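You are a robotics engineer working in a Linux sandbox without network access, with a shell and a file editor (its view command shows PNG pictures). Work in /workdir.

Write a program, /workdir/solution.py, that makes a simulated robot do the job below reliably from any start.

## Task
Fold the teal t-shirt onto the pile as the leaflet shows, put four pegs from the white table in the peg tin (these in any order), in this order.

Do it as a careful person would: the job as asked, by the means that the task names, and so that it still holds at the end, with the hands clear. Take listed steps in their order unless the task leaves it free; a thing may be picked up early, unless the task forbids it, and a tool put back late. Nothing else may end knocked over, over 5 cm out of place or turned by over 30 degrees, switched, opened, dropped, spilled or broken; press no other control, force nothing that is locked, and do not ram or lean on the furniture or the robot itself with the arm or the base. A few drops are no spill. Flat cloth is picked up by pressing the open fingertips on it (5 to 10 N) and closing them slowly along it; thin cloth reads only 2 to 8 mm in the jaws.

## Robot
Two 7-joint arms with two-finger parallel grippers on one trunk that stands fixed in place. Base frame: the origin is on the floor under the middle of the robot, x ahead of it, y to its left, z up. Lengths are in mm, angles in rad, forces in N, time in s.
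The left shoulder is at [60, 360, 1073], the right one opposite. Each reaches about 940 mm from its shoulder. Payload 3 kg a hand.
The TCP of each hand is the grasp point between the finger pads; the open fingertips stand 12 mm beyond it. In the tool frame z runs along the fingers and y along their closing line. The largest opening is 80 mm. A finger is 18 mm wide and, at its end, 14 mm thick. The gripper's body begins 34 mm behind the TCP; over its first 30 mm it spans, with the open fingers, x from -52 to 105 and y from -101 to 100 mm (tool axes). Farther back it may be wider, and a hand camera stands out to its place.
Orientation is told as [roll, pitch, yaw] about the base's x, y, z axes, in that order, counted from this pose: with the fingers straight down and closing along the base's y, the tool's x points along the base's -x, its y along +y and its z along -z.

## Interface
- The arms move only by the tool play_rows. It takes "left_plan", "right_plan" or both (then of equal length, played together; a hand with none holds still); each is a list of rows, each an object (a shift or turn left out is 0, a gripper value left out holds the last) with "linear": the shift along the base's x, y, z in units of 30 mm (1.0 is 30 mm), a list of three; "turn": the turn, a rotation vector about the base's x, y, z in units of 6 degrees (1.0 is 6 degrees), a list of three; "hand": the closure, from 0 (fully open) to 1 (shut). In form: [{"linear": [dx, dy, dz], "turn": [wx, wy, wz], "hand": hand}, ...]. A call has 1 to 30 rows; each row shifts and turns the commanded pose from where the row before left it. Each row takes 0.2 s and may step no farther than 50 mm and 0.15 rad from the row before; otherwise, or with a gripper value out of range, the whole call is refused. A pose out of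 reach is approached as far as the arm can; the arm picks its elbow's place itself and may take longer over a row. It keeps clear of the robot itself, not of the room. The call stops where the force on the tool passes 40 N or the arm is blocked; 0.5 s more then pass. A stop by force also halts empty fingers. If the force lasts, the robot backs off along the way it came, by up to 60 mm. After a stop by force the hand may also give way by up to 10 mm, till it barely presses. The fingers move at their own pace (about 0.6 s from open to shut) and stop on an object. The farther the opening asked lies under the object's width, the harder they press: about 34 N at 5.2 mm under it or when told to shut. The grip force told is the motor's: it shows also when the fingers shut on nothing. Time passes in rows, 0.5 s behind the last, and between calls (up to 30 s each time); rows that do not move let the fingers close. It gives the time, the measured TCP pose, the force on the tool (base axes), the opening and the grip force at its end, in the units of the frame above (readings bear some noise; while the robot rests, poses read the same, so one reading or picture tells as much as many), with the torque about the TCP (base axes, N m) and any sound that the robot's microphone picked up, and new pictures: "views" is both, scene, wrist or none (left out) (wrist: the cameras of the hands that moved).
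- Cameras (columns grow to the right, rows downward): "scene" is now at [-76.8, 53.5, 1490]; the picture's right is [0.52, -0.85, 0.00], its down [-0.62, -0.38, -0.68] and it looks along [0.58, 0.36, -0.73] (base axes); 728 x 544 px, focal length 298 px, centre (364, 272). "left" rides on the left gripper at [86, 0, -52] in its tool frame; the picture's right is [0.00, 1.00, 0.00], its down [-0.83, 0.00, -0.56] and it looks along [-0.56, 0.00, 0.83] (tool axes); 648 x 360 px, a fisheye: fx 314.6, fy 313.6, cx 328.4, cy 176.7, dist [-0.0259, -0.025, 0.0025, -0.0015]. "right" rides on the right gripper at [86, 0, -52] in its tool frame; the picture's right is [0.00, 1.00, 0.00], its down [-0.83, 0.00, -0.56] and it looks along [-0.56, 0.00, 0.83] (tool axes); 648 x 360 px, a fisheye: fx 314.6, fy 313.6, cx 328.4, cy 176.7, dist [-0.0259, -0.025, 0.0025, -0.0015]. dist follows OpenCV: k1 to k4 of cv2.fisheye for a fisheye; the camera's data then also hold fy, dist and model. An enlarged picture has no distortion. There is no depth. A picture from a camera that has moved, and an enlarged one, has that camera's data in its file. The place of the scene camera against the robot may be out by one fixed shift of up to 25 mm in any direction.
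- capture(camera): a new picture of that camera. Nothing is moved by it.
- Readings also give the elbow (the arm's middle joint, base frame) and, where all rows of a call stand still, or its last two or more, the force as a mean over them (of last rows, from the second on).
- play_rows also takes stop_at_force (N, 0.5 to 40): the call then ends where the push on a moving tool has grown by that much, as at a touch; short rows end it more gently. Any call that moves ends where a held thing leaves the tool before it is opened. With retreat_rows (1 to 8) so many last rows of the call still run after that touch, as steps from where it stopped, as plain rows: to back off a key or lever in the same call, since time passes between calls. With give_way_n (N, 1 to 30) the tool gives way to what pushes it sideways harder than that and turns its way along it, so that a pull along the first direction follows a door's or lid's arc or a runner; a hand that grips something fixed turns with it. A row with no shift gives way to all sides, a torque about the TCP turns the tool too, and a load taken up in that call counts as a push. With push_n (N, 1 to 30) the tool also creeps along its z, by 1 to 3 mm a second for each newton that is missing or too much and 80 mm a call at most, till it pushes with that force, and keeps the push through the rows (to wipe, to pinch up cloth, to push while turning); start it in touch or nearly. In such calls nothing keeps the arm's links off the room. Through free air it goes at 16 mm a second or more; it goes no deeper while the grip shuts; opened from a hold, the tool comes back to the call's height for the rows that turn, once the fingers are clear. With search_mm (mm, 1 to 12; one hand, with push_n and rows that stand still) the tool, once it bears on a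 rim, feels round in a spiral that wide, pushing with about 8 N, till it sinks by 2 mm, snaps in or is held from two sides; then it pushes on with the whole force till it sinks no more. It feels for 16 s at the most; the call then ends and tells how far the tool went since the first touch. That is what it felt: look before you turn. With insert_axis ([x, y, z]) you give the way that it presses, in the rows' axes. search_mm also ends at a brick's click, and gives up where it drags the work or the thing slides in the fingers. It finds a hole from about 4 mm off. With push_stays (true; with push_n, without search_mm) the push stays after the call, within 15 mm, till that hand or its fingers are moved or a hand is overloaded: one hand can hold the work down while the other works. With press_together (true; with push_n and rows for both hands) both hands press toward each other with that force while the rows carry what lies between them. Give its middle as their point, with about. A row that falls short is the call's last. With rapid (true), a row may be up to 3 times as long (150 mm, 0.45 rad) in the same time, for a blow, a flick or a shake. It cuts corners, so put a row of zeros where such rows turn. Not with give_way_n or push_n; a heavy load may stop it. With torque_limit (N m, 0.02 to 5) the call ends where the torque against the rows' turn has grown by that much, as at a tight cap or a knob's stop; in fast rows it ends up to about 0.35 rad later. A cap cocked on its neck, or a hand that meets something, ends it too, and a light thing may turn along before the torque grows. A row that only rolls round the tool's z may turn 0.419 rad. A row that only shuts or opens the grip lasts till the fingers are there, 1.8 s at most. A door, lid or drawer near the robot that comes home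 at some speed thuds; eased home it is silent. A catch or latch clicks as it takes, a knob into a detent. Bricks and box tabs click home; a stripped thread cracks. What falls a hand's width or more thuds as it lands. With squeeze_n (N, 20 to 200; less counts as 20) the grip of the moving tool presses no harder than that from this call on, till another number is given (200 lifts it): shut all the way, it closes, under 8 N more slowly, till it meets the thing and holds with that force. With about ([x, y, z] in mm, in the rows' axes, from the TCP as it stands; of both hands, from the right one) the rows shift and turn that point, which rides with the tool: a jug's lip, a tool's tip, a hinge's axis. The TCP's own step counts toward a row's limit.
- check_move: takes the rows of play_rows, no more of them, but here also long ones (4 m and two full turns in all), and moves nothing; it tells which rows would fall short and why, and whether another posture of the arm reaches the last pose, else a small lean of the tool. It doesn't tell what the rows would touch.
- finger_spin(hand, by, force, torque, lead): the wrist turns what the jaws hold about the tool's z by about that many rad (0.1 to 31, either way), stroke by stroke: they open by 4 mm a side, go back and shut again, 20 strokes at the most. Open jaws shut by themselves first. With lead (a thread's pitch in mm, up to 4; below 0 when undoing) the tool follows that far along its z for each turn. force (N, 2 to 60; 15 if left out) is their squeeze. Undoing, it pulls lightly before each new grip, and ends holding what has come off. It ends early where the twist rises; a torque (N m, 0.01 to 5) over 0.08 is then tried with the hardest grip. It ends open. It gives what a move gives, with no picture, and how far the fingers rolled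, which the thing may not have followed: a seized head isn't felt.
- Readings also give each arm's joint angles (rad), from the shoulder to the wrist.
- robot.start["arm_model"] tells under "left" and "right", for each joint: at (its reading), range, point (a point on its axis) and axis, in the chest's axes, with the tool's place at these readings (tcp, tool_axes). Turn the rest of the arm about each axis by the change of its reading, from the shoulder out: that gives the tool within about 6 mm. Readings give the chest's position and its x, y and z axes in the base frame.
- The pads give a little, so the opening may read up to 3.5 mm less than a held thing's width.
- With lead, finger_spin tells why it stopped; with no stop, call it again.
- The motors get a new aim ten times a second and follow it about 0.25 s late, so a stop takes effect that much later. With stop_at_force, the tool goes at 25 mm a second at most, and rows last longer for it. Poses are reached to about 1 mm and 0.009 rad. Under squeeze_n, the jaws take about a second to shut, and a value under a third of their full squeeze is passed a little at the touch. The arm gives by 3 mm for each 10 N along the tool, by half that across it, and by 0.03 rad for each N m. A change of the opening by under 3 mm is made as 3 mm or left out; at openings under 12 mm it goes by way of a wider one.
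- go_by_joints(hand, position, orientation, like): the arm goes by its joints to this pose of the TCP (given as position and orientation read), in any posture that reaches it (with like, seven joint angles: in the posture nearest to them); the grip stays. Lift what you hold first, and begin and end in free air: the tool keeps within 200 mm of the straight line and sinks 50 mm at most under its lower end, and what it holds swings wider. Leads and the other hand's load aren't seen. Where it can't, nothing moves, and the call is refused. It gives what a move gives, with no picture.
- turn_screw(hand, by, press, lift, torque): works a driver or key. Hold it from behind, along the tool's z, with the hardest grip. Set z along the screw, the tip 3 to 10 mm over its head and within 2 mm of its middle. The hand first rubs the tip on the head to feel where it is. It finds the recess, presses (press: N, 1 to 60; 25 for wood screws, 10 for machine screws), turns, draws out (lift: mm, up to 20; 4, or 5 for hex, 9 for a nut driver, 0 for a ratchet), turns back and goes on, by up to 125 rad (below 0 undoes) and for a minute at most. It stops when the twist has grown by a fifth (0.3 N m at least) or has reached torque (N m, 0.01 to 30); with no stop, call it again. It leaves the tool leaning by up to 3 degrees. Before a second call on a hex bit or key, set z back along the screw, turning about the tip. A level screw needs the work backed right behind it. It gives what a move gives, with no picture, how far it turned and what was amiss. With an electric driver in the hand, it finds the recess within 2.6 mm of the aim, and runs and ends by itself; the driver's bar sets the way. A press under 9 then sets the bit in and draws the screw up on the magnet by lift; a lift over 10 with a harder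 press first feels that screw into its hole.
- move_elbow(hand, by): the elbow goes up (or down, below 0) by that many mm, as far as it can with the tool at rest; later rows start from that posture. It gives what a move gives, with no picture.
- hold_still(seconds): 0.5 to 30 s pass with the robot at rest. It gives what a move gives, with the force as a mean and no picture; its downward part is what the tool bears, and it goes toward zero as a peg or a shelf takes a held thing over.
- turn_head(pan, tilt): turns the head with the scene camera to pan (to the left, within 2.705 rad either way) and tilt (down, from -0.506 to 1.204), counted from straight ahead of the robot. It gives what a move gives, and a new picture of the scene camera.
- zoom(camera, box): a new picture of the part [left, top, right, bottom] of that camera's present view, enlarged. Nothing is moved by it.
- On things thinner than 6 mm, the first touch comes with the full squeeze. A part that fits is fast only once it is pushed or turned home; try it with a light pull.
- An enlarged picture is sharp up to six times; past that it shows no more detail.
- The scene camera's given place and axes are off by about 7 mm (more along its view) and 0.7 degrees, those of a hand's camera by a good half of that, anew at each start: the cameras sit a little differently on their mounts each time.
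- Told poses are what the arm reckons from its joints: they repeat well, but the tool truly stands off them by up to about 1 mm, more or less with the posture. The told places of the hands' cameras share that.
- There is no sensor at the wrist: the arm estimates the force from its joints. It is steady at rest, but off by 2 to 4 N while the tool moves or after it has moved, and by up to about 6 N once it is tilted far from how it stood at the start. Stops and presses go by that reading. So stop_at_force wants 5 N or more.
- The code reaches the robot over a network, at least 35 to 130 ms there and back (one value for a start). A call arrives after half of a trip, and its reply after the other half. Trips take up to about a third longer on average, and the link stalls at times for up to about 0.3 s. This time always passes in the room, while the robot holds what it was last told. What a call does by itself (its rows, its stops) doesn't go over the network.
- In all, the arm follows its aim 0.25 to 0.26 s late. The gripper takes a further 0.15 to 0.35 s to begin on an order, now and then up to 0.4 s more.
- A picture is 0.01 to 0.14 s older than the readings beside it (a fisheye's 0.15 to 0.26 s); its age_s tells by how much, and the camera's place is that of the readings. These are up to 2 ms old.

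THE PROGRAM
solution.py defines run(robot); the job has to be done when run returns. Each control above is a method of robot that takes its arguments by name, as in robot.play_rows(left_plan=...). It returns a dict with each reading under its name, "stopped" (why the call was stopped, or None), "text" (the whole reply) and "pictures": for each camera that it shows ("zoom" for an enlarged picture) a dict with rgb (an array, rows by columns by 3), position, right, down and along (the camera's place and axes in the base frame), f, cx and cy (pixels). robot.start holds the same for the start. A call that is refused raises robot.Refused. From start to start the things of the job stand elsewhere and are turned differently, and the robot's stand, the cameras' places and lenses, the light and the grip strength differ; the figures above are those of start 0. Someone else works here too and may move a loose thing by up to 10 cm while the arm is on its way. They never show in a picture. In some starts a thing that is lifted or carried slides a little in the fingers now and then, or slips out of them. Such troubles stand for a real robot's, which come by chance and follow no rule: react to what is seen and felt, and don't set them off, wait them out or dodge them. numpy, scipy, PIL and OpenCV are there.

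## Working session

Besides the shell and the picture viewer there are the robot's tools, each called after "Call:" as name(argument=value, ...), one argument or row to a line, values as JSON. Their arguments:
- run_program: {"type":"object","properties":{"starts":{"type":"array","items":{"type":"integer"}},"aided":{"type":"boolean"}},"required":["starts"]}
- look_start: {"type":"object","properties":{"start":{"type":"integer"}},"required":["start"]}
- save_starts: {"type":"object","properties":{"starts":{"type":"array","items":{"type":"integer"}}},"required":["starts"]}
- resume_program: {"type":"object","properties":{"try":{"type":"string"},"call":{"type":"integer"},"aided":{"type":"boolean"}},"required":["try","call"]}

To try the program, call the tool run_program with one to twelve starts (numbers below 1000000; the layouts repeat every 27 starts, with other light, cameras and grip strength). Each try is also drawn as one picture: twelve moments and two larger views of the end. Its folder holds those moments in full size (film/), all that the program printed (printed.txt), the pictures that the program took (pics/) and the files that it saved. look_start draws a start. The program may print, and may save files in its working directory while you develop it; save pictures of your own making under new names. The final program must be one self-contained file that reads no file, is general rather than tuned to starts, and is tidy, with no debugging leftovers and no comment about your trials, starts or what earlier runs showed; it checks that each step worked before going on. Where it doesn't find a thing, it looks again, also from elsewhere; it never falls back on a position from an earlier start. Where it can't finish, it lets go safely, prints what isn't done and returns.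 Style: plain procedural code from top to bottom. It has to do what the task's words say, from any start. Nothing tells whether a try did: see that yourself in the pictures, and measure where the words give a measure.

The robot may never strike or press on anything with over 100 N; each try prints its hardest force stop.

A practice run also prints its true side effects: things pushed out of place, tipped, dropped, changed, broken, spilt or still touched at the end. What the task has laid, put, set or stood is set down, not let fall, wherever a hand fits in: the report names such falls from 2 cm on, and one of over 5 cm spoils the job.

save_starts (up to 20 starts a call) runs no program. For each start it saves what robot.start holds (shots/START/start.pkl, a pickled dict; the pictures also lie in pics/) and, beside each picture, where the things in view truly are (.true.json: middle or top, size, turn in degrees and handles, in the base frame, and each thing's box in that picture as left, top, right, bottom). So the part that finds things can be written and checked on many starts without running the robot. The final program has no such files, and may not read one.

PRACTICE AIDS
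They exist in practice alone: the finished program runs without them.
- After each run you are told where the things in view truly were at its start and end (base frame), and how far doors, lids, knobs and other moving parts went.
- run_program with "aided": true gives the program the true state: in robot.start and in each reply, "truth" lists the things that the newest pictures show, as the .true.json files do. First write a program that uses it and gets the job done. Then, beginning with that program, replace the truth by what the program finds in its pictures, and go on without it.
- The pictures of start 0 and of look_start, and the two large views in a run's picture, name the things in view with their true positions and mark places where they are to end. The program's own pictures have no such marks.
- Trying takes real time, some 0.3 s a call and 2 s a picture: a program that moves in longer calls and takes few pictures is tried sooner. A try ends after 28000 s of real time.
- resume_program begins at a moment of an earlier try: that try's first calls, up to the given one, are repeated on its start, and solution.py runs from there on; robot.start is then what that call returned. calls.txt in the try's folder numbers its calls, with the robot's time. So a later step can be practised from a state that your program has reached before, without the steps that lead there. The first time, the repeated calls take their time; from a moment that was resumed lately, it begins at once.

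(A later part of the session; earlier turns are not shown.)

```bash
cd /workdir/src; cat 80_fold.py 85_stack.py 89_run.py; cat /tmp/x1.py
```

```text
# ---------------------------------------------------------------- smoothing and folding the shirt

def on_side(shape, hand, points):
    """Where points of the pattern lie on that hand's side of the flat shirt."""
    return laid(shape, np.array(points) * [1, -SIDE[hand]])


def brush_sleeve(hand, shape):
    """Hold the shirt down with the other hand and brush a sleeve outward with the open fingertips."""
    other = HANDS[hand == "left"]
    start, end = on_side(shape, hand, [(330, 110), (275, 275)])
    hold, way = on_side(shape, other, (290, 90)), bearing(end - start)
    yaws = easy_yaw(hand, start, way + 180, 360), -90 * SIDE[other]
    ways = {hand: [at(start, z, yaws[0], opening=50) for z in (860, TABLE + 40, TABLE + 18)],
            other: [at(hold, z, yaws[1], opening=50) for z in (860, TABLE + 30, TABLE + TIP + 1)]}
    move({name: [raised(name, 860)] + poses[:2] for name, poses in ways.items()})
    move({name: poses[2:] for name, poses in ways.items()}, step=8)
    move({hand: [at(end, TABLE + 18)]}, step=15)
    move({name: [raised(name, 860)] for name in HANDS})


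def brush_hem(shape):
    """Brush the hem outward with both hands, in case a strip of it lies folded back."""
    def over(along, z):
        return {hand: at(on_side(shape, hand, (along, 118)), TABLE + z, wrap(shape[2] - 180), opening=60) for hand in HANDS}

    move({hand: [raised(hand, 860), over(75, 120)[hand], over(75, 40)[hand], over(65, 20)[hand]] for hand in HANDS})
    move({hand: [over(-18, 20)[hand]] for hand in HANDS}, step=12)
    move({hand: [raised(hand, 860)] for hand in HANDS})


def smooth():
    """Brush the hem and the sleeves flat. Gives the shirt's shape if it then lies open and face down."""
    for attempt in range(4):
        mask = look_at_shirt()
        shape, bare = fit_flat(mask)
        sleeve = [(265, 190), (290, 205), (315, 225), (335, 225), (350, 200)]
        rolled = [hand for hand in HANDS if not on_map(mask, on_side(shape, hand, sleeve)).all()]
        note(mask, shape, 100 * bare, ''.join(h[0] for h in rolled), hemline(shape, mask))
        if bare > 0.17 or np.count_nonzero(state["flower"] & mask) > 500:
            return None
        if attempt == 0 and bare > 0.045:
            brush_hem(shape)
        elif rolled and attempt < 3:
            for hand in rolled:
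                brush_sleeve(hand, shape)
        else:
            body = laid(shape, [(along, across) for along in (18, 120, 240) for across in (-140, 0, 140)])
            return shape if bare < 0.1 and on_map(mask, body).all() else None


def arc(start, end, height, count=8):
    """Poses that carry a flap over from one pose to another."""
    poses = []
    for angle in np.linspace(0, np.pi, count + 1)[1:]:
        pose = start + (end - start) * (1 - np.cos(angle)) / 2
        pose[2] += height * np.sin(angle)
        poses.append(pose)
    return poses


def turn_in(hand, shape, point, outward, along, short, drop):
    """Take the corner of the shirt near a point of the pattern and lay it over the side's fold line."""
    corner, farther = on_side(shape, hand, [point, np.add(point, outward)])
    across = heading(shape[2] - 90 * SIDE[hand])
    if not take_corner(hand, corner, unit(farther - corner), shape[2] - 180, 10, 110):
        return False
    start = pose_now(hand)
    reach = (start[:2] - shape[:2]) @ across
    end = at(on_side(shape, hand, (along, 180 - reach + short)), TABLE + drop, start[3], opening=0)
    log('flap', reach - 90, (start[:2] - shape[:2]) @ heading(shape[2]) + 225)
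    held = move({hand: arc(start, end, 0.6 * (reach - 90))}, step=20) and holds_cloth(hand)
    set_jaws([hand], 26)
    move({hand: [at(end[:2] - 15 * across, end[2] + 25), at(end, 880)]}, step=25)
    return held


def side_lines(shape, mask):
    """How far the shirt reaches from its middle line to the right hand's side and to the left, from hem to shoulder."""
    points = in_pattern(shape, mask)
    bands = [points[np.abs(points[:, 0] - along) < 15, 1] for along in range(30, 400, 30)]
    return {hand: np.array([(-SIDE[hand] * band).max(initial=0) for band in bands]) for hand in HANDS}


def fold_sides(shape):
    """Fold the wearer's left side and sleeve in, then the right. Tells whether an even strip is left."""
    for hand in ("right", "left"):
        hem, sleeve = ((15, 145), (-0.6, 1), 12, 8, 32), ((320, 225), (0.4, 1), 330, 2, 40)
        turn_in(hand, shape, *hem)
        for attempt in range(4):
            mask = look_at_shirt()
            lines = side_lines(shape, mask)
            note(mask, shape, lines[hand][::2].astype(int))
            if attempt == 3 or lines[hand].max() < 115:
                break
            turn_in(hand, shape, *(sleeve if lines[hand][7:].max() > 150 else hem))
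        if lines[hand].max() > 125:
            return False
    width = lines["left"] + lines["right"]
    log('width', width.astype(int))
    return 145 < width.min() and width.max() < 204


def close_pair(middle, z, way, lean=0.0, apart=12.0, gap=PAIR_GAP):
    """Poses for both hands side by side, leaning forward by that angle, and apart to clear each other."""
    return {hand: at(middle + SIDE[hand] * gap / 2 * heading(way + 90), z, way - 90 * SIDE[hand],
                     lean * heading(way) - apart * SIDE[hand] * heading(way + 90)) for hand in HANDS}


def end_of(mask, way, aside=55):
    """The middle of the folded shirt's end that faces this way, with its edge read that far to either side."""
    axes = np.array([heading(way), heading(way + 90)])
    points = MAP[mask] @ axes.T
    across = np.percentile(points[np.abs(points[:, 0] - points[:, 0].max() + 50) < 20, 1], [0.5, 99.5]).mean()
    ends = [points[np.abs(points[:, 1] - across - offset) < 6, 0].max(initial=-np.inf) for offset in (-aside, aside)]
    return np.array([max(min(ends), points[:, 0].max() - 30), across]) @ axes


def bring_together(place, way):
    """Bring both hands over a place, ready to go down side by side."""
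    move({hand: [raised(hand, 900), pose] for hand, pose in close_pair(place, 900, way, gap=240).items()})
    move({hand: [pose] for hand, pose in close_pair(place, 850, way).items()}, step=15)


def slide_shirt(place, way, z, shift):
    """Press the open fingertips of both hands on the shirt and slide it over the table."""
    def over(share, height):
        poses = close_pair(place + share * np.asarray(shift), z + height, way)
        return {hand: [np.r_[pose[:6], 32]] for hand, pose in poses.items()}

    bring_together(place, way)
    move(over(0, 30), step=30)
    if move(over(0, 0), step=6, stop_at_force=25):
        move(over(1, 0), step=10)
    move({hand: [raised(hand, 880)] for hand in HANDS}, step=30)


def take_end(places, way, z, opening, lean=0.0):
    """Pinch an end of the folded shirt with both hands side by side, at the first of these places that gives a hold."""
    for place in places:
        bring_together(place, way)
        if pinch(close_pair(place, z, way, lean), opening):
            return True
        let_go(*HANDS, opening=opening)
    return False


def draw_within_reach(way):
    """Slide the strip toward the robot till both hands can pinch its hem upright. Gives the hem's middle."""
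    for _ in range(3):
        hem = end_of(look_at_shirt(), way)
        too_far = next((back for back in range(0, 200, 5) if both_reach(hem - (back + 16) * heading(way), PAIR_GAP / 2, 5)), 200)
        if too_far == 0:
            break
        place = hem - (hem[0] - edge_at(hem[1]) - too_far - 50) * heading(way)
        slide_shirt(place, way, TABLE + 16, -(too_far + 15) * heading(way))
    return hem


def fold_hem(way):
    """Fold the hem up to the collar, first lifting it high enough to draw the collar well onto the table."""
    along, hem = heading(way), draw_within_reach(way)
    if not take_end([hem - depth * along for depth in (16, 24, 30)], way, TABLE + 14, 28):
        return False
    overhang = edge_at(hem[1]) - (hem - 444 * along)[0]
    height = np.clip(85 + overhang / 0.85, 70, 260)
    if not move_pair([close_pair(hem, TABLE + z, way, 15) for z in (60, height)], 25):
        return False
    mask = shirt_mask(scene_photo(hem - 260 * along, 240))
    collar = end_of(mask, way + 180) if mask.any() else hem - 444 * along
    note(mask, 0, overhang, collar[0] - edge_at(collar[1]), pts=[collar])
    starts, ends = close_pair(collar + 428 * along, TABLE + 29, way), close_pair(collar + state['v']['land'] * along, TABLE + 50, way, 20)
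    arcs = [dict(zip(HANDS, poses)) for poses in zip(*(arc(starts[hand], ends[hand], 135, 10) for hand in HANDS))]
    held = move_pair([poses for poses in arcs if (hem - poses["left"][:2]) @ along > 40], 25)
    let_go(*HANDS, opening=34)
    mask = look_at_shirt()
    points = MAP[mask] @ np.array([along, leftward(along)]).T
    length, width = np.ptp(np.percentile(points, [1, 99], axis=0), axis=0)
    note(mask, 0, length, width, MAP[mask][:, 0].min() - edge_at(hem[1]))
    return held and 195 < length < 255 and 150 < width < 205


def fold():
    """Spread the shirt and fold it, afresh if a step goes wrong. Gives the direction from its collar to its fold."""
    for _ in range(state['v']['spreads']):
        clear_pegs(work_area() | pile_area())
        shape = smooth() if spread() else None
        if shape is not None and fold_sides(shape) and fold_hem(wrap(shape[2] - 180)):
            return wrap(shape[2] - 180)
        put_down()
    raise GiveUp("it would not lie flat for folding")


# ---------------------------------------------------------------- laying the folded shirt on the pile

def on_pile(along, across=0.0):
    return state["pile"]["middle"] + along * heading(state["pile"]["angle"]) + across * heading(state["pile"]["angle"] + 90)


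def bring_pile(way):
    """Slide the pile to where both hands reach over it, and the folded shirt aside if it is in the way."""
    for _ in range(3):
        middle = MAP[look_at_shirt()].mean(0)
        place, angle, aside = dock_for(middle)
        log('dock', place, angle, aside)
        if not aside:
            break
        slide_shirt(middle, way, TABLE + 20, [0, aside + 10])
    return slide_pile(place, angle, 15) < 35


def turn_onto_pile(way):
    """Lift the folded shirt by its collar end, stand its fold on the pile's near edge and lay it over the pile."""
    def over(along, z, lean, gap=PAIR_GAP):
        return close_pair(on_pile(along), PILE_TOP + z, state["pile"]["angle"], lean, 17, gap)

    v = state['v']
    end = end_of(look_at_shirt(), way + 180, PAIR_GAP / 2)
    note(np.zeros(1, bool), 0, pts=[end + d * heading(way) + s * 70 * heading(way + 90) for s in (-1, 1) for d in (v['depth'] - v['open'] / 2, v['depth'] + v['open'] / 2)], centre=end + [100, 0], half=170)
    if not take_end([end + (v['depth'] + more) * heading(way) for more in (0, 6, 12)], way, TABLE + 15, v['open'], 4):
        return False
    lift = [close_pair(end + on * heading(way), TABLE + z, way) for on, z in ((25, 70), (85, 190), (110, 300))]
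    if not move_pair(lift + [over(-112, 255, 0)], 35):
        return False
    hanging()
    if not move_pair([over(-110, 205, 0), over(-20, 140, 0), over(65, 62, 0), over(v['last'], 40, 0)], 30):
        return False
    set_jaws(HANDS, 44)
    move({hand: [over(v['last'] + 8, v['brush'], 4)[hand], over(v['last'] + 58, v['brush'], 8)[hand]] for hand in HANDS}, step=12)
    move({hand: [over(v['last'] + 58, 130, 8, 240)[hand], np.r_[over(v['last'] + 58, 220, 8, 240)[hand]]] for hand in HANDS}, step=30)
    park(*HANDS)
    return True


def outline_on_pile():
    """The places that the shirt and its flower cover, counted along and across the pile from its middle.
    The hand's camera looks from above two opposite corners, so that it sees straight down every side."""
    pile, places = state["pile"], grid([0, 0], 200, 1.0)
    xy = on_pile(places[..., :1], places[..., 1:])
    teal, flower = np.zeros((2, *places.shape[:2]), bool)
    for sign in (-1, 1):
        corner = on_pile(*np.multiply(sign, PILE_REACH))
        yaw = easy_yaw("right", corner, pile["angle"] + 90 + 90 * sign, 360)
        move({"right": [raised("right", 1000), viewpoint(corner, PILE_TOP + 320, yaw)]})
        seen = colours(photo("right"), xy, PILE_TOP + 18)
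        half = (sign * (places / PILE_REACH).sum(-1) >= 0) & on_table(xy, -25)
        teal |= seen["teal"] & half
        flower |= seen["cream"] & half
        state.setdefault('views', {})[sign] = top_view(photo("right") if 0 else state['photo'], xy, PILE_TOP + 18) * half[..., None]
    park("right")
    parts = blobs(opened(teal, 2))
    shirt = ndimage.binary_fill_holes(parts[0]) if parts else teal
    note_pile(shirt)
    return places[shirt], places[flower & shirt]


def misfit_on_pile():
    """How far the shirt is from the pile's size and edges and from being square, as a share of what the leaflet allows."""
    points, flower = outline_on_pile()
    if len(points) < 20000 or len(flower) < 500:
        return np.inf
    sides = []
    for way in (0, 90, 180, 270):
        out, along = points @ heading(way), points @ heading(way + 90)
        sides.append([out[np.abs(along - place) < 3].max(initial=0) for place in np.linspace(*np.percentile(along, [6, 94]), 25)])
    edges = np.percentile(sides, 80, axis=1) - np.tile(PILE_REACH, 2)
    bulges = np.max(sides, axis=1) - np.percentile(sides, 80, axis=1)
    askew = abs(flower[:, 1].mean() - points[:, 1].mean())
    fill = len(points) / (edges[0] + edges[2] + 2 * PILE_REACH[0]) / (edges[1] + edges[3] + 2 * PILE_REACH[1])
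    log('ONPILE edges', edges, 'bulges', bulges, 'askew', askew, 'fill', 100 * fill)
    return max(np.abs(edges).max() / 17, np.abs(edges[:2] + edges[2:]).max() / 17, bulges[1:].max() / 10, askew / 17, (1 - fill) / 0.1)


def take_off_pile():
    """Carry whatever of the shirt lies on the pile back to the work place."""
    for _ in range(3):
        park(*HANDS)
        mask = shirt_mask(scene_photo(state["pile"]["middle"], 260, PILE_TOP), PILE_TOP + 12)
        points = MAP[opened(mask, 8) & within(MAP, state["pile"], PILE, -10)]
        state["loaded"] = len(points) > 0
        if not state["loaded"]:
            return
        place = points[np.argmin(np.linalg.norm(points - points.mean(0), axis=1))]
        move({"right": [at(place, 920, easy_yaw("right", place, 0))]})
        if pinch({"right": at(place, PILE_TOP + 16, pose_now("right")[3])}, 40):
            goal = [edge_at(state["hem"][1]) + 190, state["hem"][1] + 50]
            move({"right": [raised("right", 1260), at(goal, 1260), at(goal, 830)]}, step=40)
        let_go("right")
    raise GiveUp("it could not be taken off the pile again")


def shirt_onto_pile():
    """Fold the shirt onto the pile and slide the pile back to its place; a shirt that does not lie true is folded afresh."""
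    choose_work_place()
    home = state["home"]
    for allowed in state['v']['allowed']:
        way = fold()
        state["loaded"] = bring_pile(way) and turn_onto_pile(way)
        put_down()
        misfit = misfit_on_pile() if state["loaded"] else np.inf
        log('MISFIT', 100 * misfit)
        if misfit > allowed or not state["loaded"]:
            take_off_pile()
        if slide_pile(home["middle"], home["angle"], 20) > 40:
            raise GiveUp("the pile could not be slid back to its place")
        if state["loaded"]:
            break
    if misfit > 1.4:
        raise GiveUp("it does not lie true on the pile")


# ---------------------------------------------------------------- the job

def look_around():
    """Get to know the cameras, the table and the things on it."""
    calibrate()
    seen = survey()[0]
    state["pile"] = state["home"] = locate("pile", "yellow", find_pile, seen)
    state["tin"] = locate("tin", "red", find_tin, seen)


def run(robot):
    state.clear()
    state.update(robot=robot, readings=dict(robot.start), opening=dict.fromkeys(HANDS, 80.0), white={}, steps=[], loaded=False,
                 mounts={camera: np.zeros(6) for camera in ("scene", *HANDS)})
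    setup(robot)
    try:
        look_around()
    except (GiveUp, robot.Refused) as trouble:
        print("Neither the shirt nor the pegs are done: %s." % trouble)
        return
    for step, name in ((shirt_onto_pile, "The shirt is not folded onto the pile"), (pegs_into_tin, "The pegs are not all in the tin")):
        try:
            step()
        except (GiveUp, robot.Refused) as trouble:
            print("%s: %s." % (name, trouble))
            put_down()
        after(step)
    park(*HANDS)
def run(robot):
    restore(robot); way=WAY; along=heading(way)
    def over(along, z, lean, gap=PAIR_GAP):
        return close_pair(on_pile(along), PILE_TOP + z, state["pile"]["angle"], lean, 17, gap)
    mask=look_at_shirt(); end = end_of(mask, way + 180, PAIR_GAP / 2)
    pts=(MAP[mask]-end)@np.array([along,leftward(along)]).T
    edges={h:pts[np.abs(pts[:,1]-SIDE[h]*75)<3,0].min() for h in HANDS}; log('end',end,edges)
    def bite(depth,z): return {h:close_pair(end+(edges[h]+depth)*along,TABLE+z,way,LEAN)[h] for h in HANDS}
    def jaws(poses,o): return {h:np.r_[p[:6],o] for h,p in poses.items()}
    bring_together(end+DEPTH*along,way)
    move({h:[jaws(bite(DEPTH,z),OPEN)[h] for z in (80,45)] for h in HANDS})
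    move({h:[bite(DEPTH,Z)[h]] for h in HANDS},step=6,stop_at_force=25)
    set_jaws(HANDS,0,squeeze_n=200)
    move({h:[bite(DEPTH+SHIFT,30)[h]] for h in HANDS},step=15)
    move_pair([close_pair(end + 35 * heading(way), TABLE + 70, way)],30); snap('lift',130,760.,end+[50,0])
    lift = [close_pair(end + on * heading(way), TABLE + z, way) for on, z in ((85, 190), (110, 300))]
    move_pair(lift + [over(-125, 255, 0)], 35); snap('hang',200,900.)
    for p in PATH:
        move_pair([over(*p)], 30); snap(str(p))
    last=PATH[-1]
    set_jaws(HANDS, ROPEN); snap('open')
    move({hand: [over(*p)[hand] for p in OUT] for hand in HANDS}, step=12)
    move({hand: [over(OUT[-1][0], 130, 0, 240)[hand], over(OUT[-1][0], 220, 0, 240)[hand]] for hand in HANDS}, step=30)
    park(*HANDS); misfit_on_pile()
```

```bash
cd /workdir/src; cat 00_head.py 10_motion.py 60_pile.py 70_shirt.py 99_dev.py; cat ../dev/r.sh ../dev/emb.py ../dev/xlib.py
```

```text
"""Fold the teal t-shirt onto the pile as the leaflet shows, then put the four pegs in the tin.

Lengths are in mm and angles in degrees. A hand's pose is [x, y, z, yaw, lean x, lean y, opening]:
the lean is the way the fingers point off the vertical, as long as the angle.
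"""
import cv2
import numpy as np
from scipy import ndimage
from scipy.optimize import least_squares, minimize
from scipy.spatial.transform import Rotation

TABLE = 740.0
TIP = 12.0
HANDS = ("left", "right")
SIDE = {"left": 1, "right": -1}
SHOULDER = {"left": np.array([60.0, 360.0]), "right": np.array([60.0, -360.0])}
REST_JOINTS = [-0.6, -0.5, 0.0, 2.5, 0.0, 1.0, -0.6]
WRIST_CAMERA = np.array([-86.0, 0.0, 52.0])
CAMERA_HOUSING = np.array([-93.4, 0.0, 66.9])
PAD = np.array([0.0, 45.8, -4.3])

PILE = (205.0, 172.0, 8.0)
FULL_PILE = (212.0, 178.0, 66.0)
PILE_REACH = (114.0, 95.0)
PILE_TOP = TABLE + 42
TIN = (137.0, 117.0, 45.0)
PEG = (74.0, 13.0, 16.0)
PEG_CARRY = TABLE + 58

HEM_BITE = 4.0
PAIR_GAP = 140.0
SHIRT_HALF = np.array([(0, 0), (0, 160), (260, 160), (249, 200), (333, 249), (381, 175), (428, 66), (444, 50), (431, 0)], float)
SHIRT_SIDE = np.concatenate([np.linspace(a, b, 24, endpoint=False) for a, b in zip(SHIRT_HALF, SHIRT_HALF[1:])])
SHIRT = np.r_[SHIRT_SIDE, SHIRT_SIDE[::-1] * [1, -1]]

MAP_STEP = 2.0
MAP = np.stack(np.meshgrid(np.arange(1200, 100, -MAP_STEP), np.arange(950, -950, -MAP_STEP), indexing="ij"), -1)

state = {}


class GiveUp(Exception):
    """A step that could not be done."""


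# ---------------------------------------------------------------- geometry

def unit(v):
    return np.asarray(v, float) / (np.linalg.norm(v) + 1e-9)


def heading(degrees):
    return np.array([np.cos(np.radians(degrees)), np.sin(np.radians(degrees))])


def bearing(v):
    return float(np.degrees(np.arctan2(v[1], v[0])))


def wrap(degrees, period=360.0):
    return (degrees + period / 2) % period - period / 2


def leftward(v):
    return np.array([-v[1], v[0]])


def distance(a, b):
    return float(np.linalg.norm(np.asarray(a[:2]) - np.asarray(b[:2])))


# ---------------------------------------------------------------- moving the arms

def call(control, **arguments):
    """Use one control of the robot and keep its readings."""
    reply = getattr(state["robot"], control)(**arguments)
    state["readings"].update(reply)
    return reply


def reading(hand, name):
    return np.array(state["readings"][hand + "_" + name], float)


def turn_of(pose):
    return Rotation.from_rotvec([pose[5], -pose[4], 0], degrees=True) * Rotation.from_euler("z", pose[3], degrees=True)


def pose_now(hand):
    """The measured pose, with the yaw counted within the wrist's range."""
    place = reading(hand, "position")
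    turn = Rotation.from_euler("xyz", reading(hand, "orientation"))
    fingers = turn.apply([0, 0, -1])
    lean = unit(fingers[:2]) * np.degrees(np.arctan2(np.hypot(*fingers[:2]), -fingers[2]))
    yaw = bearing((turn_of([0, 0, 0, 0, *lean]).inv() * turn).apply([1, 0, 0]))
    middle = bearing(place[:2] - SHOULDER[hand]) - 45 * SIDE[hand]
    return np.array([*place, middle + wrap(yaw - middle), *lean, state["opening"][hand]])


def wrist_distance(hand, place, lean):
    """How far the wrist is from the shoulder with the fingers leaning outward by that angle."""
    cos, sin = heading(lean)
    return np.hypot(distance(place, SHOULDER[hand]) - 207 * sin - 88 * cos, place[2] + 207 * cos - 88 * sin - 1073)


def reaches(hand, xy, lean=0, z=TABLE + TIP):
    return wrist_distance(hand, [xy[0], xy[1], z], lean) < 708 and distance(xy, SHOULDER[hand]) > 270


def in_reach(hand, xy, nearest=330, farthest=785):
    """Which of these places on the table a hand gets to with ease."""
    gap = np.linalg.norm(np.asarray(xy) - SHOULDER[hand], axis=-1)
    return (gap > nearest) & (gap < farthest)


def both_reach(xy, aside, lean=0):
    """Whether each hand reaches a place that far to its own side of this one."""
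    return all(reaches(hand, [xy[0], xy[1] + aside * SIDE[hand]], lean) for hand in HANDS)


def easy_yaw(hand, xy, yaw, period=180.0, then=0.0):
    """The yaw, of those a period apart, that keeps the wrist in its range now and after a further turn."""
    middle = bearing(np.asarray(xy[:2]) - SHOULDER[hand]) - (25 if period < 360 else 45) * SIDE[hand] - then / 2
    return middle + wrap(yaw - middle, period)


def at(xy, z, yaw=np.nan, lean=(0.0, 0.0), opening=np.nan):
    """A waypoint; a yaw or opening that is left out stays as it is."""
    return np.array([xy[0], xy[1], z, yaw, lean[0], lean[1], opening], float)


def with_reach(hand, pose):
    """The pose, leaned outward as far as the distance asks, and kept within the wrist's ranges."""
    outward = unit(pose[:2] - SHOULDER[hand])
    lean = pose[4:6] @ outward
    needed = next((a for a in np.arange(lean, 45) if wrist_distance(hand, pose, a) < 706), max(lean, 45))
    needed = min(needed, 13 + 0.072 * (distance(pose, SHOULDER[hand]) - 300) + 0.08 * (pose[2] - 760))
    middle = bearing(outward) - 45 * SIDE[hand]
    return np.r_[pose[:3], np.clip(pose[3], middle - 158, middle + 158), pose[4:6] + (needed - lean) * outward, pose[6]]


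def move(ways, step=45.0, **options):
    """Take the hands through their waypoints together. Tells whether they got to the end."""
    paths = {}
    for hand, way in ways.items():
        paths[hand] = [pose_now(hand)]
        for pose in way:
            paths[hand].append(with_reach(hand, np.where(np.isnan(pose), paths[hand][-1], pose)))
    legs = [np.diff(path, axis=0) for path in paths.values()]
    counts = np.max([np.maximum(np.linalg.norm(d[:, :3], axis=1) / step, np.linalg.norm(d[:, 3:6], axis=1) / 8)
                     for d in legs], axis=0)
    counts = np.maximum(1, np.ceil(counts - 1e-6)).astype(int)
    plans = {}
    for hand, path in paths.items():
        poses = [path[0]]
        for a, b, count in zip(path, path[1:], counts):
            poses += [np.r_[a[:6] + (b - a)[:6] * (i + 1) / count, b[6]] for i in range(count)]
        plans[hand] = [{"linear": ((b - a)[:3] / 30).tolist(),
                        "turn": ((turn_of(b) * turn_of(a).inv()).as_rotvec(degrees=True) / 6).tolist(),
                        "hand": float(1 - b[6] / 80)} for a, b in zip(poses, poses[1:])]
    for first in range(0, counts.sum(), 30):
        reply = call("play_rows", **{hand + "_plan": plan[first:first + 30] for hand, plan in plans.items()}, **options)
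        for hand, plan in plans.items():
            state["opening"][hand] = 80 * (1 - plan[first:first + 30][-1]["hand"])
        if reply["stopped"] or any("out of reach" in key for key in reply):
            return False
    return True


def set_jaws(hands, opening, **options):
    call("play_rows", **{hand + "_plan": [{"hand": 1 - opening / 80}] for hand in hands}, **options)
    state["opening"].update({hand: opening for hand in hands})


def raised(hand, z):
    """The waypoint straight above the hand."""
    pose = pose_now(hand)
    pose[2] = max(pose[2], z)
    return pose


def rest_pose(hand):
    return at([390, 600 * SIDE[hand]], 1100, 0)


def park(*hands):
    """Lift the hands, swing them out of the scene camera's view, and set the elbows upright again."""
    hands = [hand for hand in hands if distance(pose_now(hand), rest_pose(hand)) > 5]
    if hands:
        move({hand: [raised(hand, 900), rest_pose(hand)] for hand in hands})
    for hand in hands:
        if np.abs(reading(hand, "joint angles") - REST_JOINTS).max() > 0.3:
            try:
                call("go_by_joints", hand=hand, position=rest_pose(hand)[:3].tolist(), orientation=[0, 0, 0], like=REST_JOINTS)
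            except state["robot"].Refused:
                call("move_elbow", hand=hand, by=200)

# ---------------------------------------------------------------- sliding the pile

def pusher(middle, direction, back, yaw):
    """The right hand's pose against a side of the pile, as low as its body lets it go over the pile's edge."""
    lean = 20 * state["loaded"] * heading(direction)
    pose = with_reach("right", at(middle - back * heading(direction), TABLE + 17, yaw, lean, 80))
    cos, sin = heading(max(0.0, -pose[4:6] @ heading(direction)))
    pose[2] = max(pose[2], PILE_TOP + 3 - 34 * cos + 52 * sin)
    return pose


def push_pile(side, goal, goal_angle):
    """Push a side of the pile with both open fingers; side is the push's direction, counted from the collar's."""
    middle, direction = state["pile"]["middle"], state["pile"]["angle"] + side
    slant = np.clip(wrap(bearing(goal - middle) - direction), -14, 14)
    shift = (goal - middle) @ heading(direction) / heading(slant)[0] * heading(direction + slant)
    turn = np.clip(wrap(goal_angle - state["pile"]["angle"]), *np.linalg.norm(shift) / np.array([-9, 9]))
    back, gap = PILE_REACH[side % 180 // 90] + 7 + 5 * state["loaded"], 20 + 10 * state["loaded"]
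    leans = state["loaded"] or not reaches("right", middle - (back + gap) * heading(direction))
    yaw = easy_yaw("right", middle, direction, 360 if leans else 180, turn)
    start = pusher(middle, direction, back + gap, yaw)
    move({"right": [raised("right", 900), at(start, 900, yaw, opening=80), np.r_[start[:2], TABLE + 80, start[3:]]]})
    if move({"right": [start]}, stop_at_force=12):
        move({"right": [pusher(middle + share * shift, direction + share * turn, back, yaw + share * turn)
                        for share in np.linspace(0, 1, 6)]}, step=10)
    last = pose_now("right")
    last[:2] -= gap * heading(direction + turn)
    move({"right": [last, np.r_[last[:2], TABLE + 90, last[3:]], at(last, 900)]}, step=30)
    park("right")


def find_full_pile():
    """Find the pile with the teal shirt on it, near where it was."""
    pile = state["pile"]
    picture, xy = scene_photo(pile["middle"], 360, PILE_TOP), grid(pile["middle"], 420, 2.0)
    seen = colours(picture, xy, TABLE + FULL_PILE[2] / 2)
    parts = blobs(closed(opened((seen["teal"] | seen["yellow"] | seen["red"]) & ~on_map(state["leaflet"], xy), 1), 2), 5000)
    if not parts:
        raise GiveUp("the pile is not in view")
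    found = fit_box(picture, xy[max(parts, key=lambda part: np.sum(part & seen["teal"]))], TABLE + FULL_PILE[2] / 2, FULL_PILE)
    return dict(found, angle=pile["angle"] + wrap(found["angle"] - pile["angle"], 90))


def look_at_pile():
    near = state["pile"]["middle"]
    found = find_full_pile() if state["loaded"] else find_pile(scene_photo(near, 330), near)
    state["pile"] = found or locate("pile", "yellow", find_pile, survey()[0])


def slide_pile(goal, goal_angle, tolerance):
    """Bring the pile to a place by pushes on its sides, looking after each. Gives how far from it it ends."""
    look_at_pile()
    for _ in range(7):
        pile = state["pile"]
        if distance(pile["middle"], goal) < tolerance:
            break
        lengths = {side: (goal - pile["middle"]) @ heading(pile["angle"] + side) for side in (180, 270, 90, 0)}
        side = next(side for side in lengths if lengths[side] > max(0.6 * tolerance, 0.27 * max(lengths.values())))
        push_pile(side, goal, goal_angle)
        look_at_pile()
        log('PILE', side, state['pile']['middle'], state['pile']['angle'], [(t['centre'], t['yaw']) for n in ('yellow', 'red') for t in truth('folded %s t-shirt' % n)])
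    return distance(state["pile"]["middle"], goal)


def dock_for(packet):
    """The nearest place and angle for the pile at which both hands reach over it, beside the folded shirt,
    and how far to the left the shirt has to go for that."""
    pile = state["pile"]
    places = sorted(grid([620, -260], 260, 10).reshape(-1, 2), key=lambda xy: distance(xy, pile["middle"]))
    for aside in range(0, 280, 30):
        for place in places:
            angle = np.clip(5, pile["angle"], pile["angle"] + distance(place, pile["middle"]) / 13)
            axes = np.array([heading(angle), heading(angle + 90)])
            corners = place + np.array([(1, 1), (1, -1), (-1, 1), (-1, -1)]) * PILE_REACH @ axes
            if (distance(place + [145, PAIR_GAP / 2] @ axes, SHOULDER["left"]) < 872
                    and corners[:, 1].max() < packet[1] + aside - 185 and usable(corners).all()):
                return place, angle, aside
    raise GiveUp("there is no place for the pile within reach of both hands")


def pile_area():
    """The part of the map over which the pile and the hand that pushes it may pass."""
    ends = np.array([state["home"]["middle"], dock_for(state["hem"])[0]])
    return np.all((MAP > ends.min(0) - 190) & (MAP < ends.max(0) + 190), -1)

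# ---------------------------------------------------------------- seeing the shirt

def shirt_mask(picture, z=TABLE + 3):
    """The part of the table's map that the shirt covers; what hangs over the edge is counted as if it lay flat."""
    over = np.maximum(0, (state["edge"] - MAP) @ state["inward"] - 10) * (picture["camera"] == "scene")
    seen = colours(picture, MAP + 0.6 * over[..., None] * state["inward"], z - 0.85 * over)
    teal = opened(seen["teal"] & ~state["leaflet"] & ~on_table(MAP, 620), 1)
    flower = gap_to(closed(opened(seen["cream"], 2) & on_table(MAP) & (gap_to(teal) < 40), 14)) < 6
    parts = blobs(closed(teal | flower, 1), 300)
    parts = [part for part in parts if np.count_nonzero(part & teal) > 0.5 * np.count_nonzero(part)]
    state["peg_gap"] = gap_to(opened(seen["brown"], 1) & usable(MAP) & (gap_to(flower) > 10))
    state["flower"] = flower
    return ndimage.binary_fill_holes(parts[0]) if parts else np.zeros_like(teal)


def look_at_shirt(hands=HANDS):
    """The shirt's mask from the scene camera, with these hands out of the way; else it is sought from above."""
    park(*hands)
    rough = MAP[shirt_mask(photo("scene"))]
    if not len(rough) and hands == HANDS:
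        rough = np.concatenate([MAP[shirt_mask(picture)] for picture in views_from_above()])
    if len(rough):
        mask = shirt_mask(scene_photo((rough.min(0) + rough.max(0)) / 2, np.ptp(rough, axis=0).max() / 2 + 50))
        if mask.any():
            return mask
    raise GiveUp("the shirt is not in view")


def laid(shape, points):
    """Where points of the shirt's pattern lie for a shape: [x, y, collar's direction]."""
    return shape[:2] + (np.asarray(points, float) - [225, 0]) @ [heading(shape[2]), heading(shape[2] + 90)]


def fit_flat(mask):
    """The flat shape with its collar toward the robot that holds the mask, and the share of it that is bare."""
    middle = MAP[mask].mean(0)
    xy = grid(middle, 330, 2)
    seen, top = on_map(mask, xy), on_table(xy, -10)

    def misfit(shape):
        corners = ((xy[0, 0] - laid(shape, SHIRT))[:, ::-1] * 8).astype(np.int32)
        pattern = cv2.fillPoly(np.zeros(seen.shape, np.uint8), [corners], 1, shift=4) > 0
        return np.sum(top * ((pattern & ~seen) + 2 * (seen & ~pattern))) / np.count_nonzero(pattern)

    start = np.r_[middle, 180]
    fit = minimize(misfit, start, method="Nelder-Mead", options={"initial_simplex": start + np.eye(4, 3) * 8})
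< truncated lines 329-344 >
...] - 4 * distance(a, b), [(a, unit([-1, -1] @ axes)), (b, unit([1, -1] @ axes))]))
    return min(found, key=lambda end: end[0])[1] if found else None


def in_pattern(shape, mask):
    """The mask's points counted from the flat shape's hem toward its collar, and from its middle line."""
    return (MAP[mask] - shape[:2]) @ np.array([heading(shape[2]), heading(shape[2] + 90)]).T + [225, 0]


def best_bite(hand, mask, near, outward, yaw, window, inset):
    """The place near a corner, farthest in its outward direction, at which both fingertips come down on cloth."""
    xy = grid(near, window, 2.0).reshape(-1, 2)
    fits = (np.linalg.norm(xy - near, axis=1) < window) & (on_map(state["peg_gap"], xy) > 32) & on_table(xy, 12)
    fits &= in_reach(hand, xy, 280, 850)
    for offset in np.array([(0, 0), (1, 0), (-1, 0), (0, 1), (0, -1)]) * inset:
        fits &= on_map(mask, xy + offset @ [heading(yaw), heading(yaw + 90)])
    return xy[fits][np.argmax(xy[fits] @ outward)] if fits.any() else None


def flower_shows(x, y, z):
    """Whether the flower faces the robot on the shirt that hangs by its hem from this place."""
    patch = grid([z - 300, y], 70, 2.0)
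    picture = scene_photo([x, y], 220, z - 280)
    seen = colours(picture, np.stack([np.full(patch.shape[:2], x), patch[..., 1]], -1), patch[..., 0])
    return np.mean(seen["cream"] | seen["brown"] | seen["red"]) > 0.06


def free_tips(mask):
    """Of a shirt laid out by two corners: the tip that hung lowest and the corner farther from it, with their outward directions."""
    points = MAP[opened(mask, 4)]
    if len(points) * MAP_STEP ** 2 < 70000:
        return None
    held = np.array([points[np.argmax(points @ heading(way))] for way in (50, -50)])
    lengths = np.linalg.norm(points[:, None] - held, axis=2)
    tip = points[np.argmax(lengths.sum(1))]
    corner = max(held, key=lambda place: distance(place, tip))
    if not on_table(tip, -10):
        return None
    return [(tip, unit(unit(tip - held[0]) + unit(tip - held[1]))), (corner, unit(corner - points.mean(0)))]

import time as _time, pickle as _pickle
_t0=_time.time()
def log(*a):
    with open('log.txt','a') as f: print(f"[{state['readings']['time']:.0f}s {_time.time()-_t0:.0f}r]",*[np.round(x,1).tolist() if isinstance(x,(np.ndarray,float)) else x for x in a],file=f)
_call=call
def call(control,**a):
    r=_call(control,**a); state['n']=state.get('n',0)+1
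    bad=[k for k in r if 'out of reach' in k]
    if control in('play_rows',):
        hs=[h for h in HANDS if h+'_plan' in a]
        log('#%d'%state['n'],*[f"{h[0]} {np.round(pose_now(h)[:6]).astype(int).tolist()} F{r[h+'_ft_force']} o{r[h+'_opening']} g{r[h+'_grasp_force']}"+(" J%s"%np.round(r[h+'_joint angles'],1).tolist() if bad or abs(r[h+'_joint angles'][2])>0.6 else "") for h in hs],(r['stopped'] or '')[:110],*[k[:30]+str(r[k])[:150] for k in bad])
    return r
def truth(name):
    return [t for t in state['readings'].get('truth',[]) if t['name']==name]
_sp=scene_photo
def scene_photo(*a):
    state['last']=_sp(*a); return state['last']
def note(mask,*a,pts=None,z=743.,centre=None,half=330):
    t=truth('teal t-shirt'); t={k:t[0].get(k) for k in('own_corners','corners','neck','top_z')} if t else None
    state['k']=state.get('k',0)+1; log('NOTE',state['k'],*a,t)
    _pickle.dump(dict(mask=np.packbits(mask),a=a,t=t,edge=state['edge'],hem=state.get('hem'),n=state['n']),open('note%02d.pkl'%state['k'],'wb'))
    k=half/300; xy=grid([state['edge'][0]+220,state['hem'][1]] if centre is None else centre,half,k); im=top_view(state['last'],xy,z).copy()
    if pts is None and len(a) and np.shape(a[0])==(3,): pts=laid(a[0],SHIRT)
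    for q in ([] if pts is None else pts): cv2.circle(im,tuple(((xy[0,0]-q)/k)[::-1].astype(int).tolist()),1,(255,0,0),-1)
    cv2.putText(im,' '.join('%.2f'%x if isinstance(x,float) else str(x)[:22] for x in a[1:]),(2,30),0,0.9,(255,255,0),2)
    cv2.imwrite('note%02d.jpg'%state['k'],im[...,::-1])
def dump(name='state.pkl'):
    _pickle.dump({k:v for k,v in state.items() if k not in('robot','readings','last','photo','views')},open(name,'wb')); log('DUMP',name,state['n'])
IDS={109400642: 0, 104040621: 1, 107899949: 2, 107840547: 3, 104160389: 4, 102760661: 5, 106380316: 6, 103700939: 7, 107760340: 8, 101130925: 9, 101260904: 10, 102540187: 11, 102110407: 12, 109020159: 13, 108270344: 14, 107120305: 15, 101279964: 16, 109130986: 17, 107430252: 18, 105580085: 19, 103810908: 20, 106140023: 21, 106550617: 22, 106950227: 23, 104980164: 24, 100860626: 25, 100530762: 26}
def ident(robot):
    return IDS.get(int(round(robot.start["right_position"][2]*10))*10000+int(round(robot.start["left_position"][2]*10))%10000,-1)
def hemline(shape,mask):
    p=in_pattern(shape,mask); return np.array([p[np.abs(p[:,1]-v)<8,0].min(initial=99) for v in(-135,-70,0,70,135)]).astype(int)
_ph=photo
def photo(*a):
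    state['photo']=_ph(*a); return state['photo']
def note_pile(shirt):
    state['k']=state.get('k',0)+1; im=np.maximum(state['views'][1],state['views'][-1]).astype(np.uint8)
    scene_photo(state['pile']['middle'],170,790); t=truth('teal t-shirt'); y=truth('folded yellow t-shirt')
    ax=np.array([heading(state['pile']['angle']),heading(state['pile']['angle']+90)]).T
    rel=lambda P:[np.r_[(np.array(p[:2])-state['pile']['middle'])@ax,p[2]].round().astype(int).tolist() for p in P]
    if t: log('TRUE',state['k'],'corners',rel(t[0]['corners']),'own',rel(t[0]['own_corners']),'neck',rel([t[0]['neck']]),t[0]['top_z'],'yellow',rel([q['centre'] for q in y]),[round(wrap(q['yaw']+90-state['pile']['angle'],180)) for q in y])
    _pickle.dump(dict(shirt=np.packbits(shirt),t=t,y=y,pile=state['pile']),open('pile%02d.pkl'%state['k'],'wb'))
    cv2.rectangle(im,(105,86),(295,314),(255,0,0),1); cv2.imwrite('note%02d.jpg'%state['k'],im[30:-30,30:-30,::-1])
    note(np.zeros(1,bool),centre=state['pile']['middle'],half=170,z=795.)
def after(step):
    log('AFTER',step.__name__,'hem',state.get('hem'),'edge',state['edge'],'home',state['home']['middle'],state['home']['angle'],'pile',state['pile']['middle'],state['pile']['angle'])
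    if step is shirt_onto_pile and 'hem' in state:
        scene_photo(state['pile']['middle'],170,790); note(np.zeros(1,bool),centre=state['pile']['middle'],half=170,z=795.); dump()


def hanging():
    p=(pose_now('left')+pose_now('right'))/2; pic=scene_photo(p,190,p[2]-120); state['k']=state.get('k',0)+1
    t=truth('teal t-shirt'); log('HANG',state['k'],t[0]['own_corners'] if t else None)
    cv2.imwrite('note%02d.jpg'%state['k'],cv2.resize(pic['rgb'],(600,600))[...,::-1])
def snap(tag='',half=200,z=800.,centre=None):
    pic=scene_photo(state['pile']['middle'] if centre is None else centre,half,z); state['k']=state.get('k',0)+1
    t=truth('teal t-shirt'); ax=np.array([heading(state['pile']['angle']),heading(state['pile']['angle']+90)]).T
    rel=lambda P:[np.r_[(np.array(p[:2])-state['pile']['middle'])@ax,p[2]-782].round().astype(int).tolist() for p in P]
    if t: log('SNAP',state['k'],tag,'corners',rel(t[0]['corners']),'own',rel(t[0]['own_corners']),'neck',rel([t[0]['neck']]),t[0]['top_z']-782)
    im=pic['rgb']; im=cv2.resize(im,(600,600*im.shape[0]//im.shape[1])).copy(); cv2.putText(im,tag,(2,30),0,0.9,(255,255,0),2)
    cv2.imwrite('note%02d.jpg'%state['k'],im[...,::-1])
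cd /workdir/dev; . ./f.sh; r=$(ls ../runs | tail -1); date +%T; f $r 250 | sed -e 's/ J\[[^]]*\]//g; s/ F[-0-9.]*,[-0-9.]*,/ F/g; s/corners.*own/own/' | grep -E "^[0-9]* (end|SNAP|ONPILE|TRUE|#[5-9] |#10 )"; python3 notes.py $r ${1:-380} '0,10' 5
import sys,pickle,zlib,base64,glob,numpy as np
d='/workdir/runs/'+sys.argv[1]; s=pickle.load(open(d+'/state.pkl','rb'))
p=sorted(glob.glob(d+'/pile*.pkl'))
if p and len(sys.argv)<3: s['pile']=pickle.load(open(p[0],'rb'))['pile']
s['overview']=dict(s['overview'],rgb=np.zeros(s['overview']['rgb'].shape,np.uint8))
s={k:v for k,v in s.items() if k in('mounts','white','edge','inward','ends','leaflet','hem','home','tin','pile','overview','clear')}
s['clear']=s['clear'].astype(np.uint8) if s['clear'].max()<256 else s['clear'].clip(0,255).astype(np.uint8)
print('''import zlib as _z,base64 as _b
def restore(robot):
    state.clear(); state.update(_pickle.loads(_z.decompress(_b.b64decode(%r))))
    state.update(robot=robot,readings=dict(robot.start),opening=dict.fromkeys(HANDS,80.0),steps=[],loaded=False,passed_over=[]); state['clear']=state['clear'].astype(float)
    call('play_rows',left_plan=[{'hand':0}],right_plan=[{'hand':0}])
'''%base64.b64encode(zlib.compress(pickle.dumps(s),9)))
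import numpy as np, time, cv2, pickle
from scipy.spatial.transform import Rotation as Rot
TABLE=740.0
class G: pass
g=G()
def log(*a):
    with open('log.txt','a') as f: print(*a,file=f)
def setup(robot):
    g.robot=robot; g.now=dict(robot.start); g.t0=time.time(); g.n=0
def note(r):
    for k,v in r.items():
        if k!='pictures': g.now[k]=v
    return r
def pos(h): return np.array(g.now[h+'_position'],float)
def rot(h): return Rot.from_euler('xyz',g.now[h+'_orientation'])
def RY(yaw=0,pitch=0,roll=0): return Rot.from_euler('xyz',[roll,pitch,yaw],degrees=True)
def status(tag=''):
    n=g.now
    log(f"[{n['time']:.1f}s real {time.time()-g.t0:.0f}] {tag}", '|'.join(f"{h[0]} {np.round(pos(h)).astype(int).tolist()} {np.round(np.degrees(n[h+'_orientation'])).astype(int).tolist()} F{n[h+'_ft_force']} o{n[h+'_opening']} g{n[h+'_grasp_force']}" for h in('left','right')), n.get('stopped') or '')
def shirt():
    for t in g.now.get('truth',[]):
        if t['name']=='teal t-shirt': return t
def path_rows(h,way,counts):
    p,R=pos(h),rot(h); rows=[]
    for (q,S,hand),n in zip(way,counts):
        q=p if q is None else np.array(q,float); S=R if S is None else S
        w=(S*R.inv()).as_rotvec()
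        for i in range(n):
            row={'linear':((q-p)/30/n).tolist(),'turn':(np.degrees(w)/6/n).tolist()}
            if hand is not None: row['hand']=float(hand)
            rows.append(row)
        p,R=q,S
    return rows
def counts_for(h,way,step):
    p,R=pos(h),rot(h); out=[]
    for q,S,hand in way:
        q=p if q is None else np.array(q,float); S=R if S is None else S
        out.append(max(1,int(np.ceil(np.linalg.norm(q-p)/step-1e-6)),int(np.ceil((S*R.inv()).magnitude()/0.14))))
        p,R=q,S
    return out
def move(left=None,right=None,step=45,views='none',tag='',**kw):
    ways={h:([tuple(w)+(None,)*(3-len(w)) for w in way]) for h,way in(('left',left),('right',right)) if way is not None}
    counts=np.max([counts_for(h,w,step) for h,w in ways.items()],axis=0)
    plans={h:path_rows(h,w,counts) for h,w in ways.items()}
    n=int(sum(counts))
    for i in range(0,n,30):
        r=note(g.robot.play_rows(**{h+'_plan':p[i:i+30] for h,p in plans.items()},views=views if i+30>=n else 'none',**kw))
        bad=[k+': '+str(v) for k,v in r.items() if 'out of reach' in k]
        if r['stopped'] or bad: log('   TEXT',bad); break
    status(tag)
    return r
def play(left=None,right=None,tag='',**kw):
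    a={}
    if left is not None:a['left_plan']=left
    if right is not None:a['right_plan']=right
    r=note(g.robot.play_rows(**a,**kw)); status(tag); return r
def project(c,P):
    P=np.asarray(P,float)-c['position']
    x,y,z=P@c['right'],P@c['down'],P@c['along']
    if c.get('model')=='fisheye':
        r=np.hypot(x,y)+1e-9; t=np.arctan2(r,z); k=c['dist']
        d=t*(1+k[0]*t**2+k[1]*t**4+k[2]*t**6+k[3]*t**8)
        return np.stack([c['cx']+c['f']*d*x/r,c['cy']+c['fy']*d*y/r],-1)
    return np.stack([c['cx']+c['f']*x/z,c['cy']+c['f']*y/z],-1)
def snap(cam='scene'):
    r=note(g.robot.capture(camera=cam)); c=r['pictures'][cam]
    if cam=='scene': g.scene=c
    return c
def zoom_at(P,rad,tag=''):
    if not hasattr(g,'scene'): snap()
    c=g.scene; u=project(c,P); d=(np.array(P)-c['position'])@c['along']; s=rad*c['f']/d
    box=[max(0,int(u[0]-s*4/3)),max(0,int(u[1]-s)),min(728,int(u[0]+s*4/3)),min(544,int(u[1]+s))]
    r=note(g.robot.zoom(camera='scene',box=box))
    t=shirt(); log('  zoom',tag,t and (t['own_corners'],t['neck'],t['top_z'],t['lies_open'],t.get('face','')))
    return r['pictures']['zoom']
def pinch(h,xy,yaw,z=TABLE,opening=40,above=60,push=7,n=6,R=None):
    R=RY(yaw) if R is None else R
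    c=1-opening/80
    move(**{h:[([xy[0],xy[1],z+12+above],R,c)]},tag='above')
    move(**{h:[([xy[0],xy[1],z+12+8],R,c)]},tag='near')
    play(**{h:[{'hand':c}]*2+[{'hand':c+(1-c)*(i+1)/n} for i in range(n)]+[{'hand':1}]*2},push_n=push,tag='pinch')

def grab(left=None,right=None,opening=40,above=50,press=751.0,n=5,z=TABLE):
    hs={h:v for h,v in(('left',left),('right',right)) if v is not None}
    c=1-opening/80
    move(**{h:[([p[0],p[1],z+12+above],R,c)] for h,(p,R) in hs.items()},tag='above')
    move(**{h:[([p[0],p[1],z+12+10],R,c),([p[0],p[1],z+12+3],R,c),([p[0],p[1],press],R,c),(None,None,c)]+[(None,None,c+(1-c)*(i+1)/n) for i in range(n)]+[(None,None,1)] for h,(p,R) in hs.items()},tag='grab')
def top(c,x0=330,x1=930,y0=-400,y1=400,z=TABLE+3,s=1.0):
    X,Y=np.meshgrid(np.arange(x1,x0,-s),np.arange(y1,y0,-s),indexing='ij')
    u=project(c,np.stack([X,Y,np.full_like(X,z)],-1)).astype(np.float32)
    return cv2.remap(c['rgb'],u[...,0],u[...,1],cv2.INTER_LINEAR)
def own(i): return np.array(shirt()['own_corners'][i])
HOME={'left':([430,520,1100],[-0.3,-0.42,-0.1,2.42,-0.05,1.13,-0.4]),'right':([430,-520,1100],[-0.3,-0.42,-0.1,2.42,-0.05,1.13,-0.4])}
def park(h):
    r=note(g.robot.go_by_joints(hand=h,position=HOME[h][0],orientation=[0,0,0],like=HOME[h][1])); status('park '+str(g.now[h+'_joint angles']))
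def both(f): return {'left':f(1),'right':f(-1)}
def grab1(left=None,right=None,opening=36,above=40,press=752.0,z=TABLE,**kw):
    hs={h:v for h,v in(('left',left),('right',right)) if v is not None}
    c=1-opening/80
    move(**{h:[([p[0],p[1],z+12+above],R,c),([p[0],p[1],z+12+10],R,c),([p[0],p[1],z+12+3],R,c),([p[0],p[1],press],R,c)] for h,(p,R) in hs.items()},tag='down',views='wrist')
    play(**{h:[{'hand':1}] for h in hs},tag='shut',views='wrist',**kw)
def unit(v): return np.array(v,float)/np.linalg.norm(v)

def arc(p,q,height,z0=760,z1=762,n=8):
    p=np.array(p[:2],float);q=np.array(q[:2],float)
    return [np.r_[p+(q-p)*(1-np.cos(t))/2,z0+(z1-z0)*t/np.pi+height*np.sin(t)] for t in np.linspace(0,np.pi,n+1)[1:]]
def letgo(*hs,opening=36,up=900):
    play(**{h:[{'hand':1-opening/80}] for h in hs},tag='open')
    move(**{h:[(pos(h)+[0,0,25],None),([*pos(h)[:2],up],None)] for h in hs})
def clear(*hs):
    move(**{h:[([430,520*(1 if h=='left' else -1),1050],RY(0))] for h in hs})
def tilt(R,ax,deg): return Rot.from_rotvec(np.radians(deg)*np.array(ax,float))*R
def teal_points(c,z=745,x0=280,x1=815,y0=-330,y1=350):
    im=top(c,x0,x1,y0,y1,z).astype(float)+4
    m=((im[...,0]<0.62*im[...,1])&(im[...,0]<0.62*im[...,2])).astype(np.uint8)
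    m=cv2.morphologyEx(m,cv2.MORPH_OPEN,np.ones((3,3)))
    n,l,st,_=cv2.connectedComponentsWithStats(m); i,j=np.nonzero(l==1+np.argmax(st[1:,4]))
    return np.c_[x1-i,y1-j].astype(float)
```

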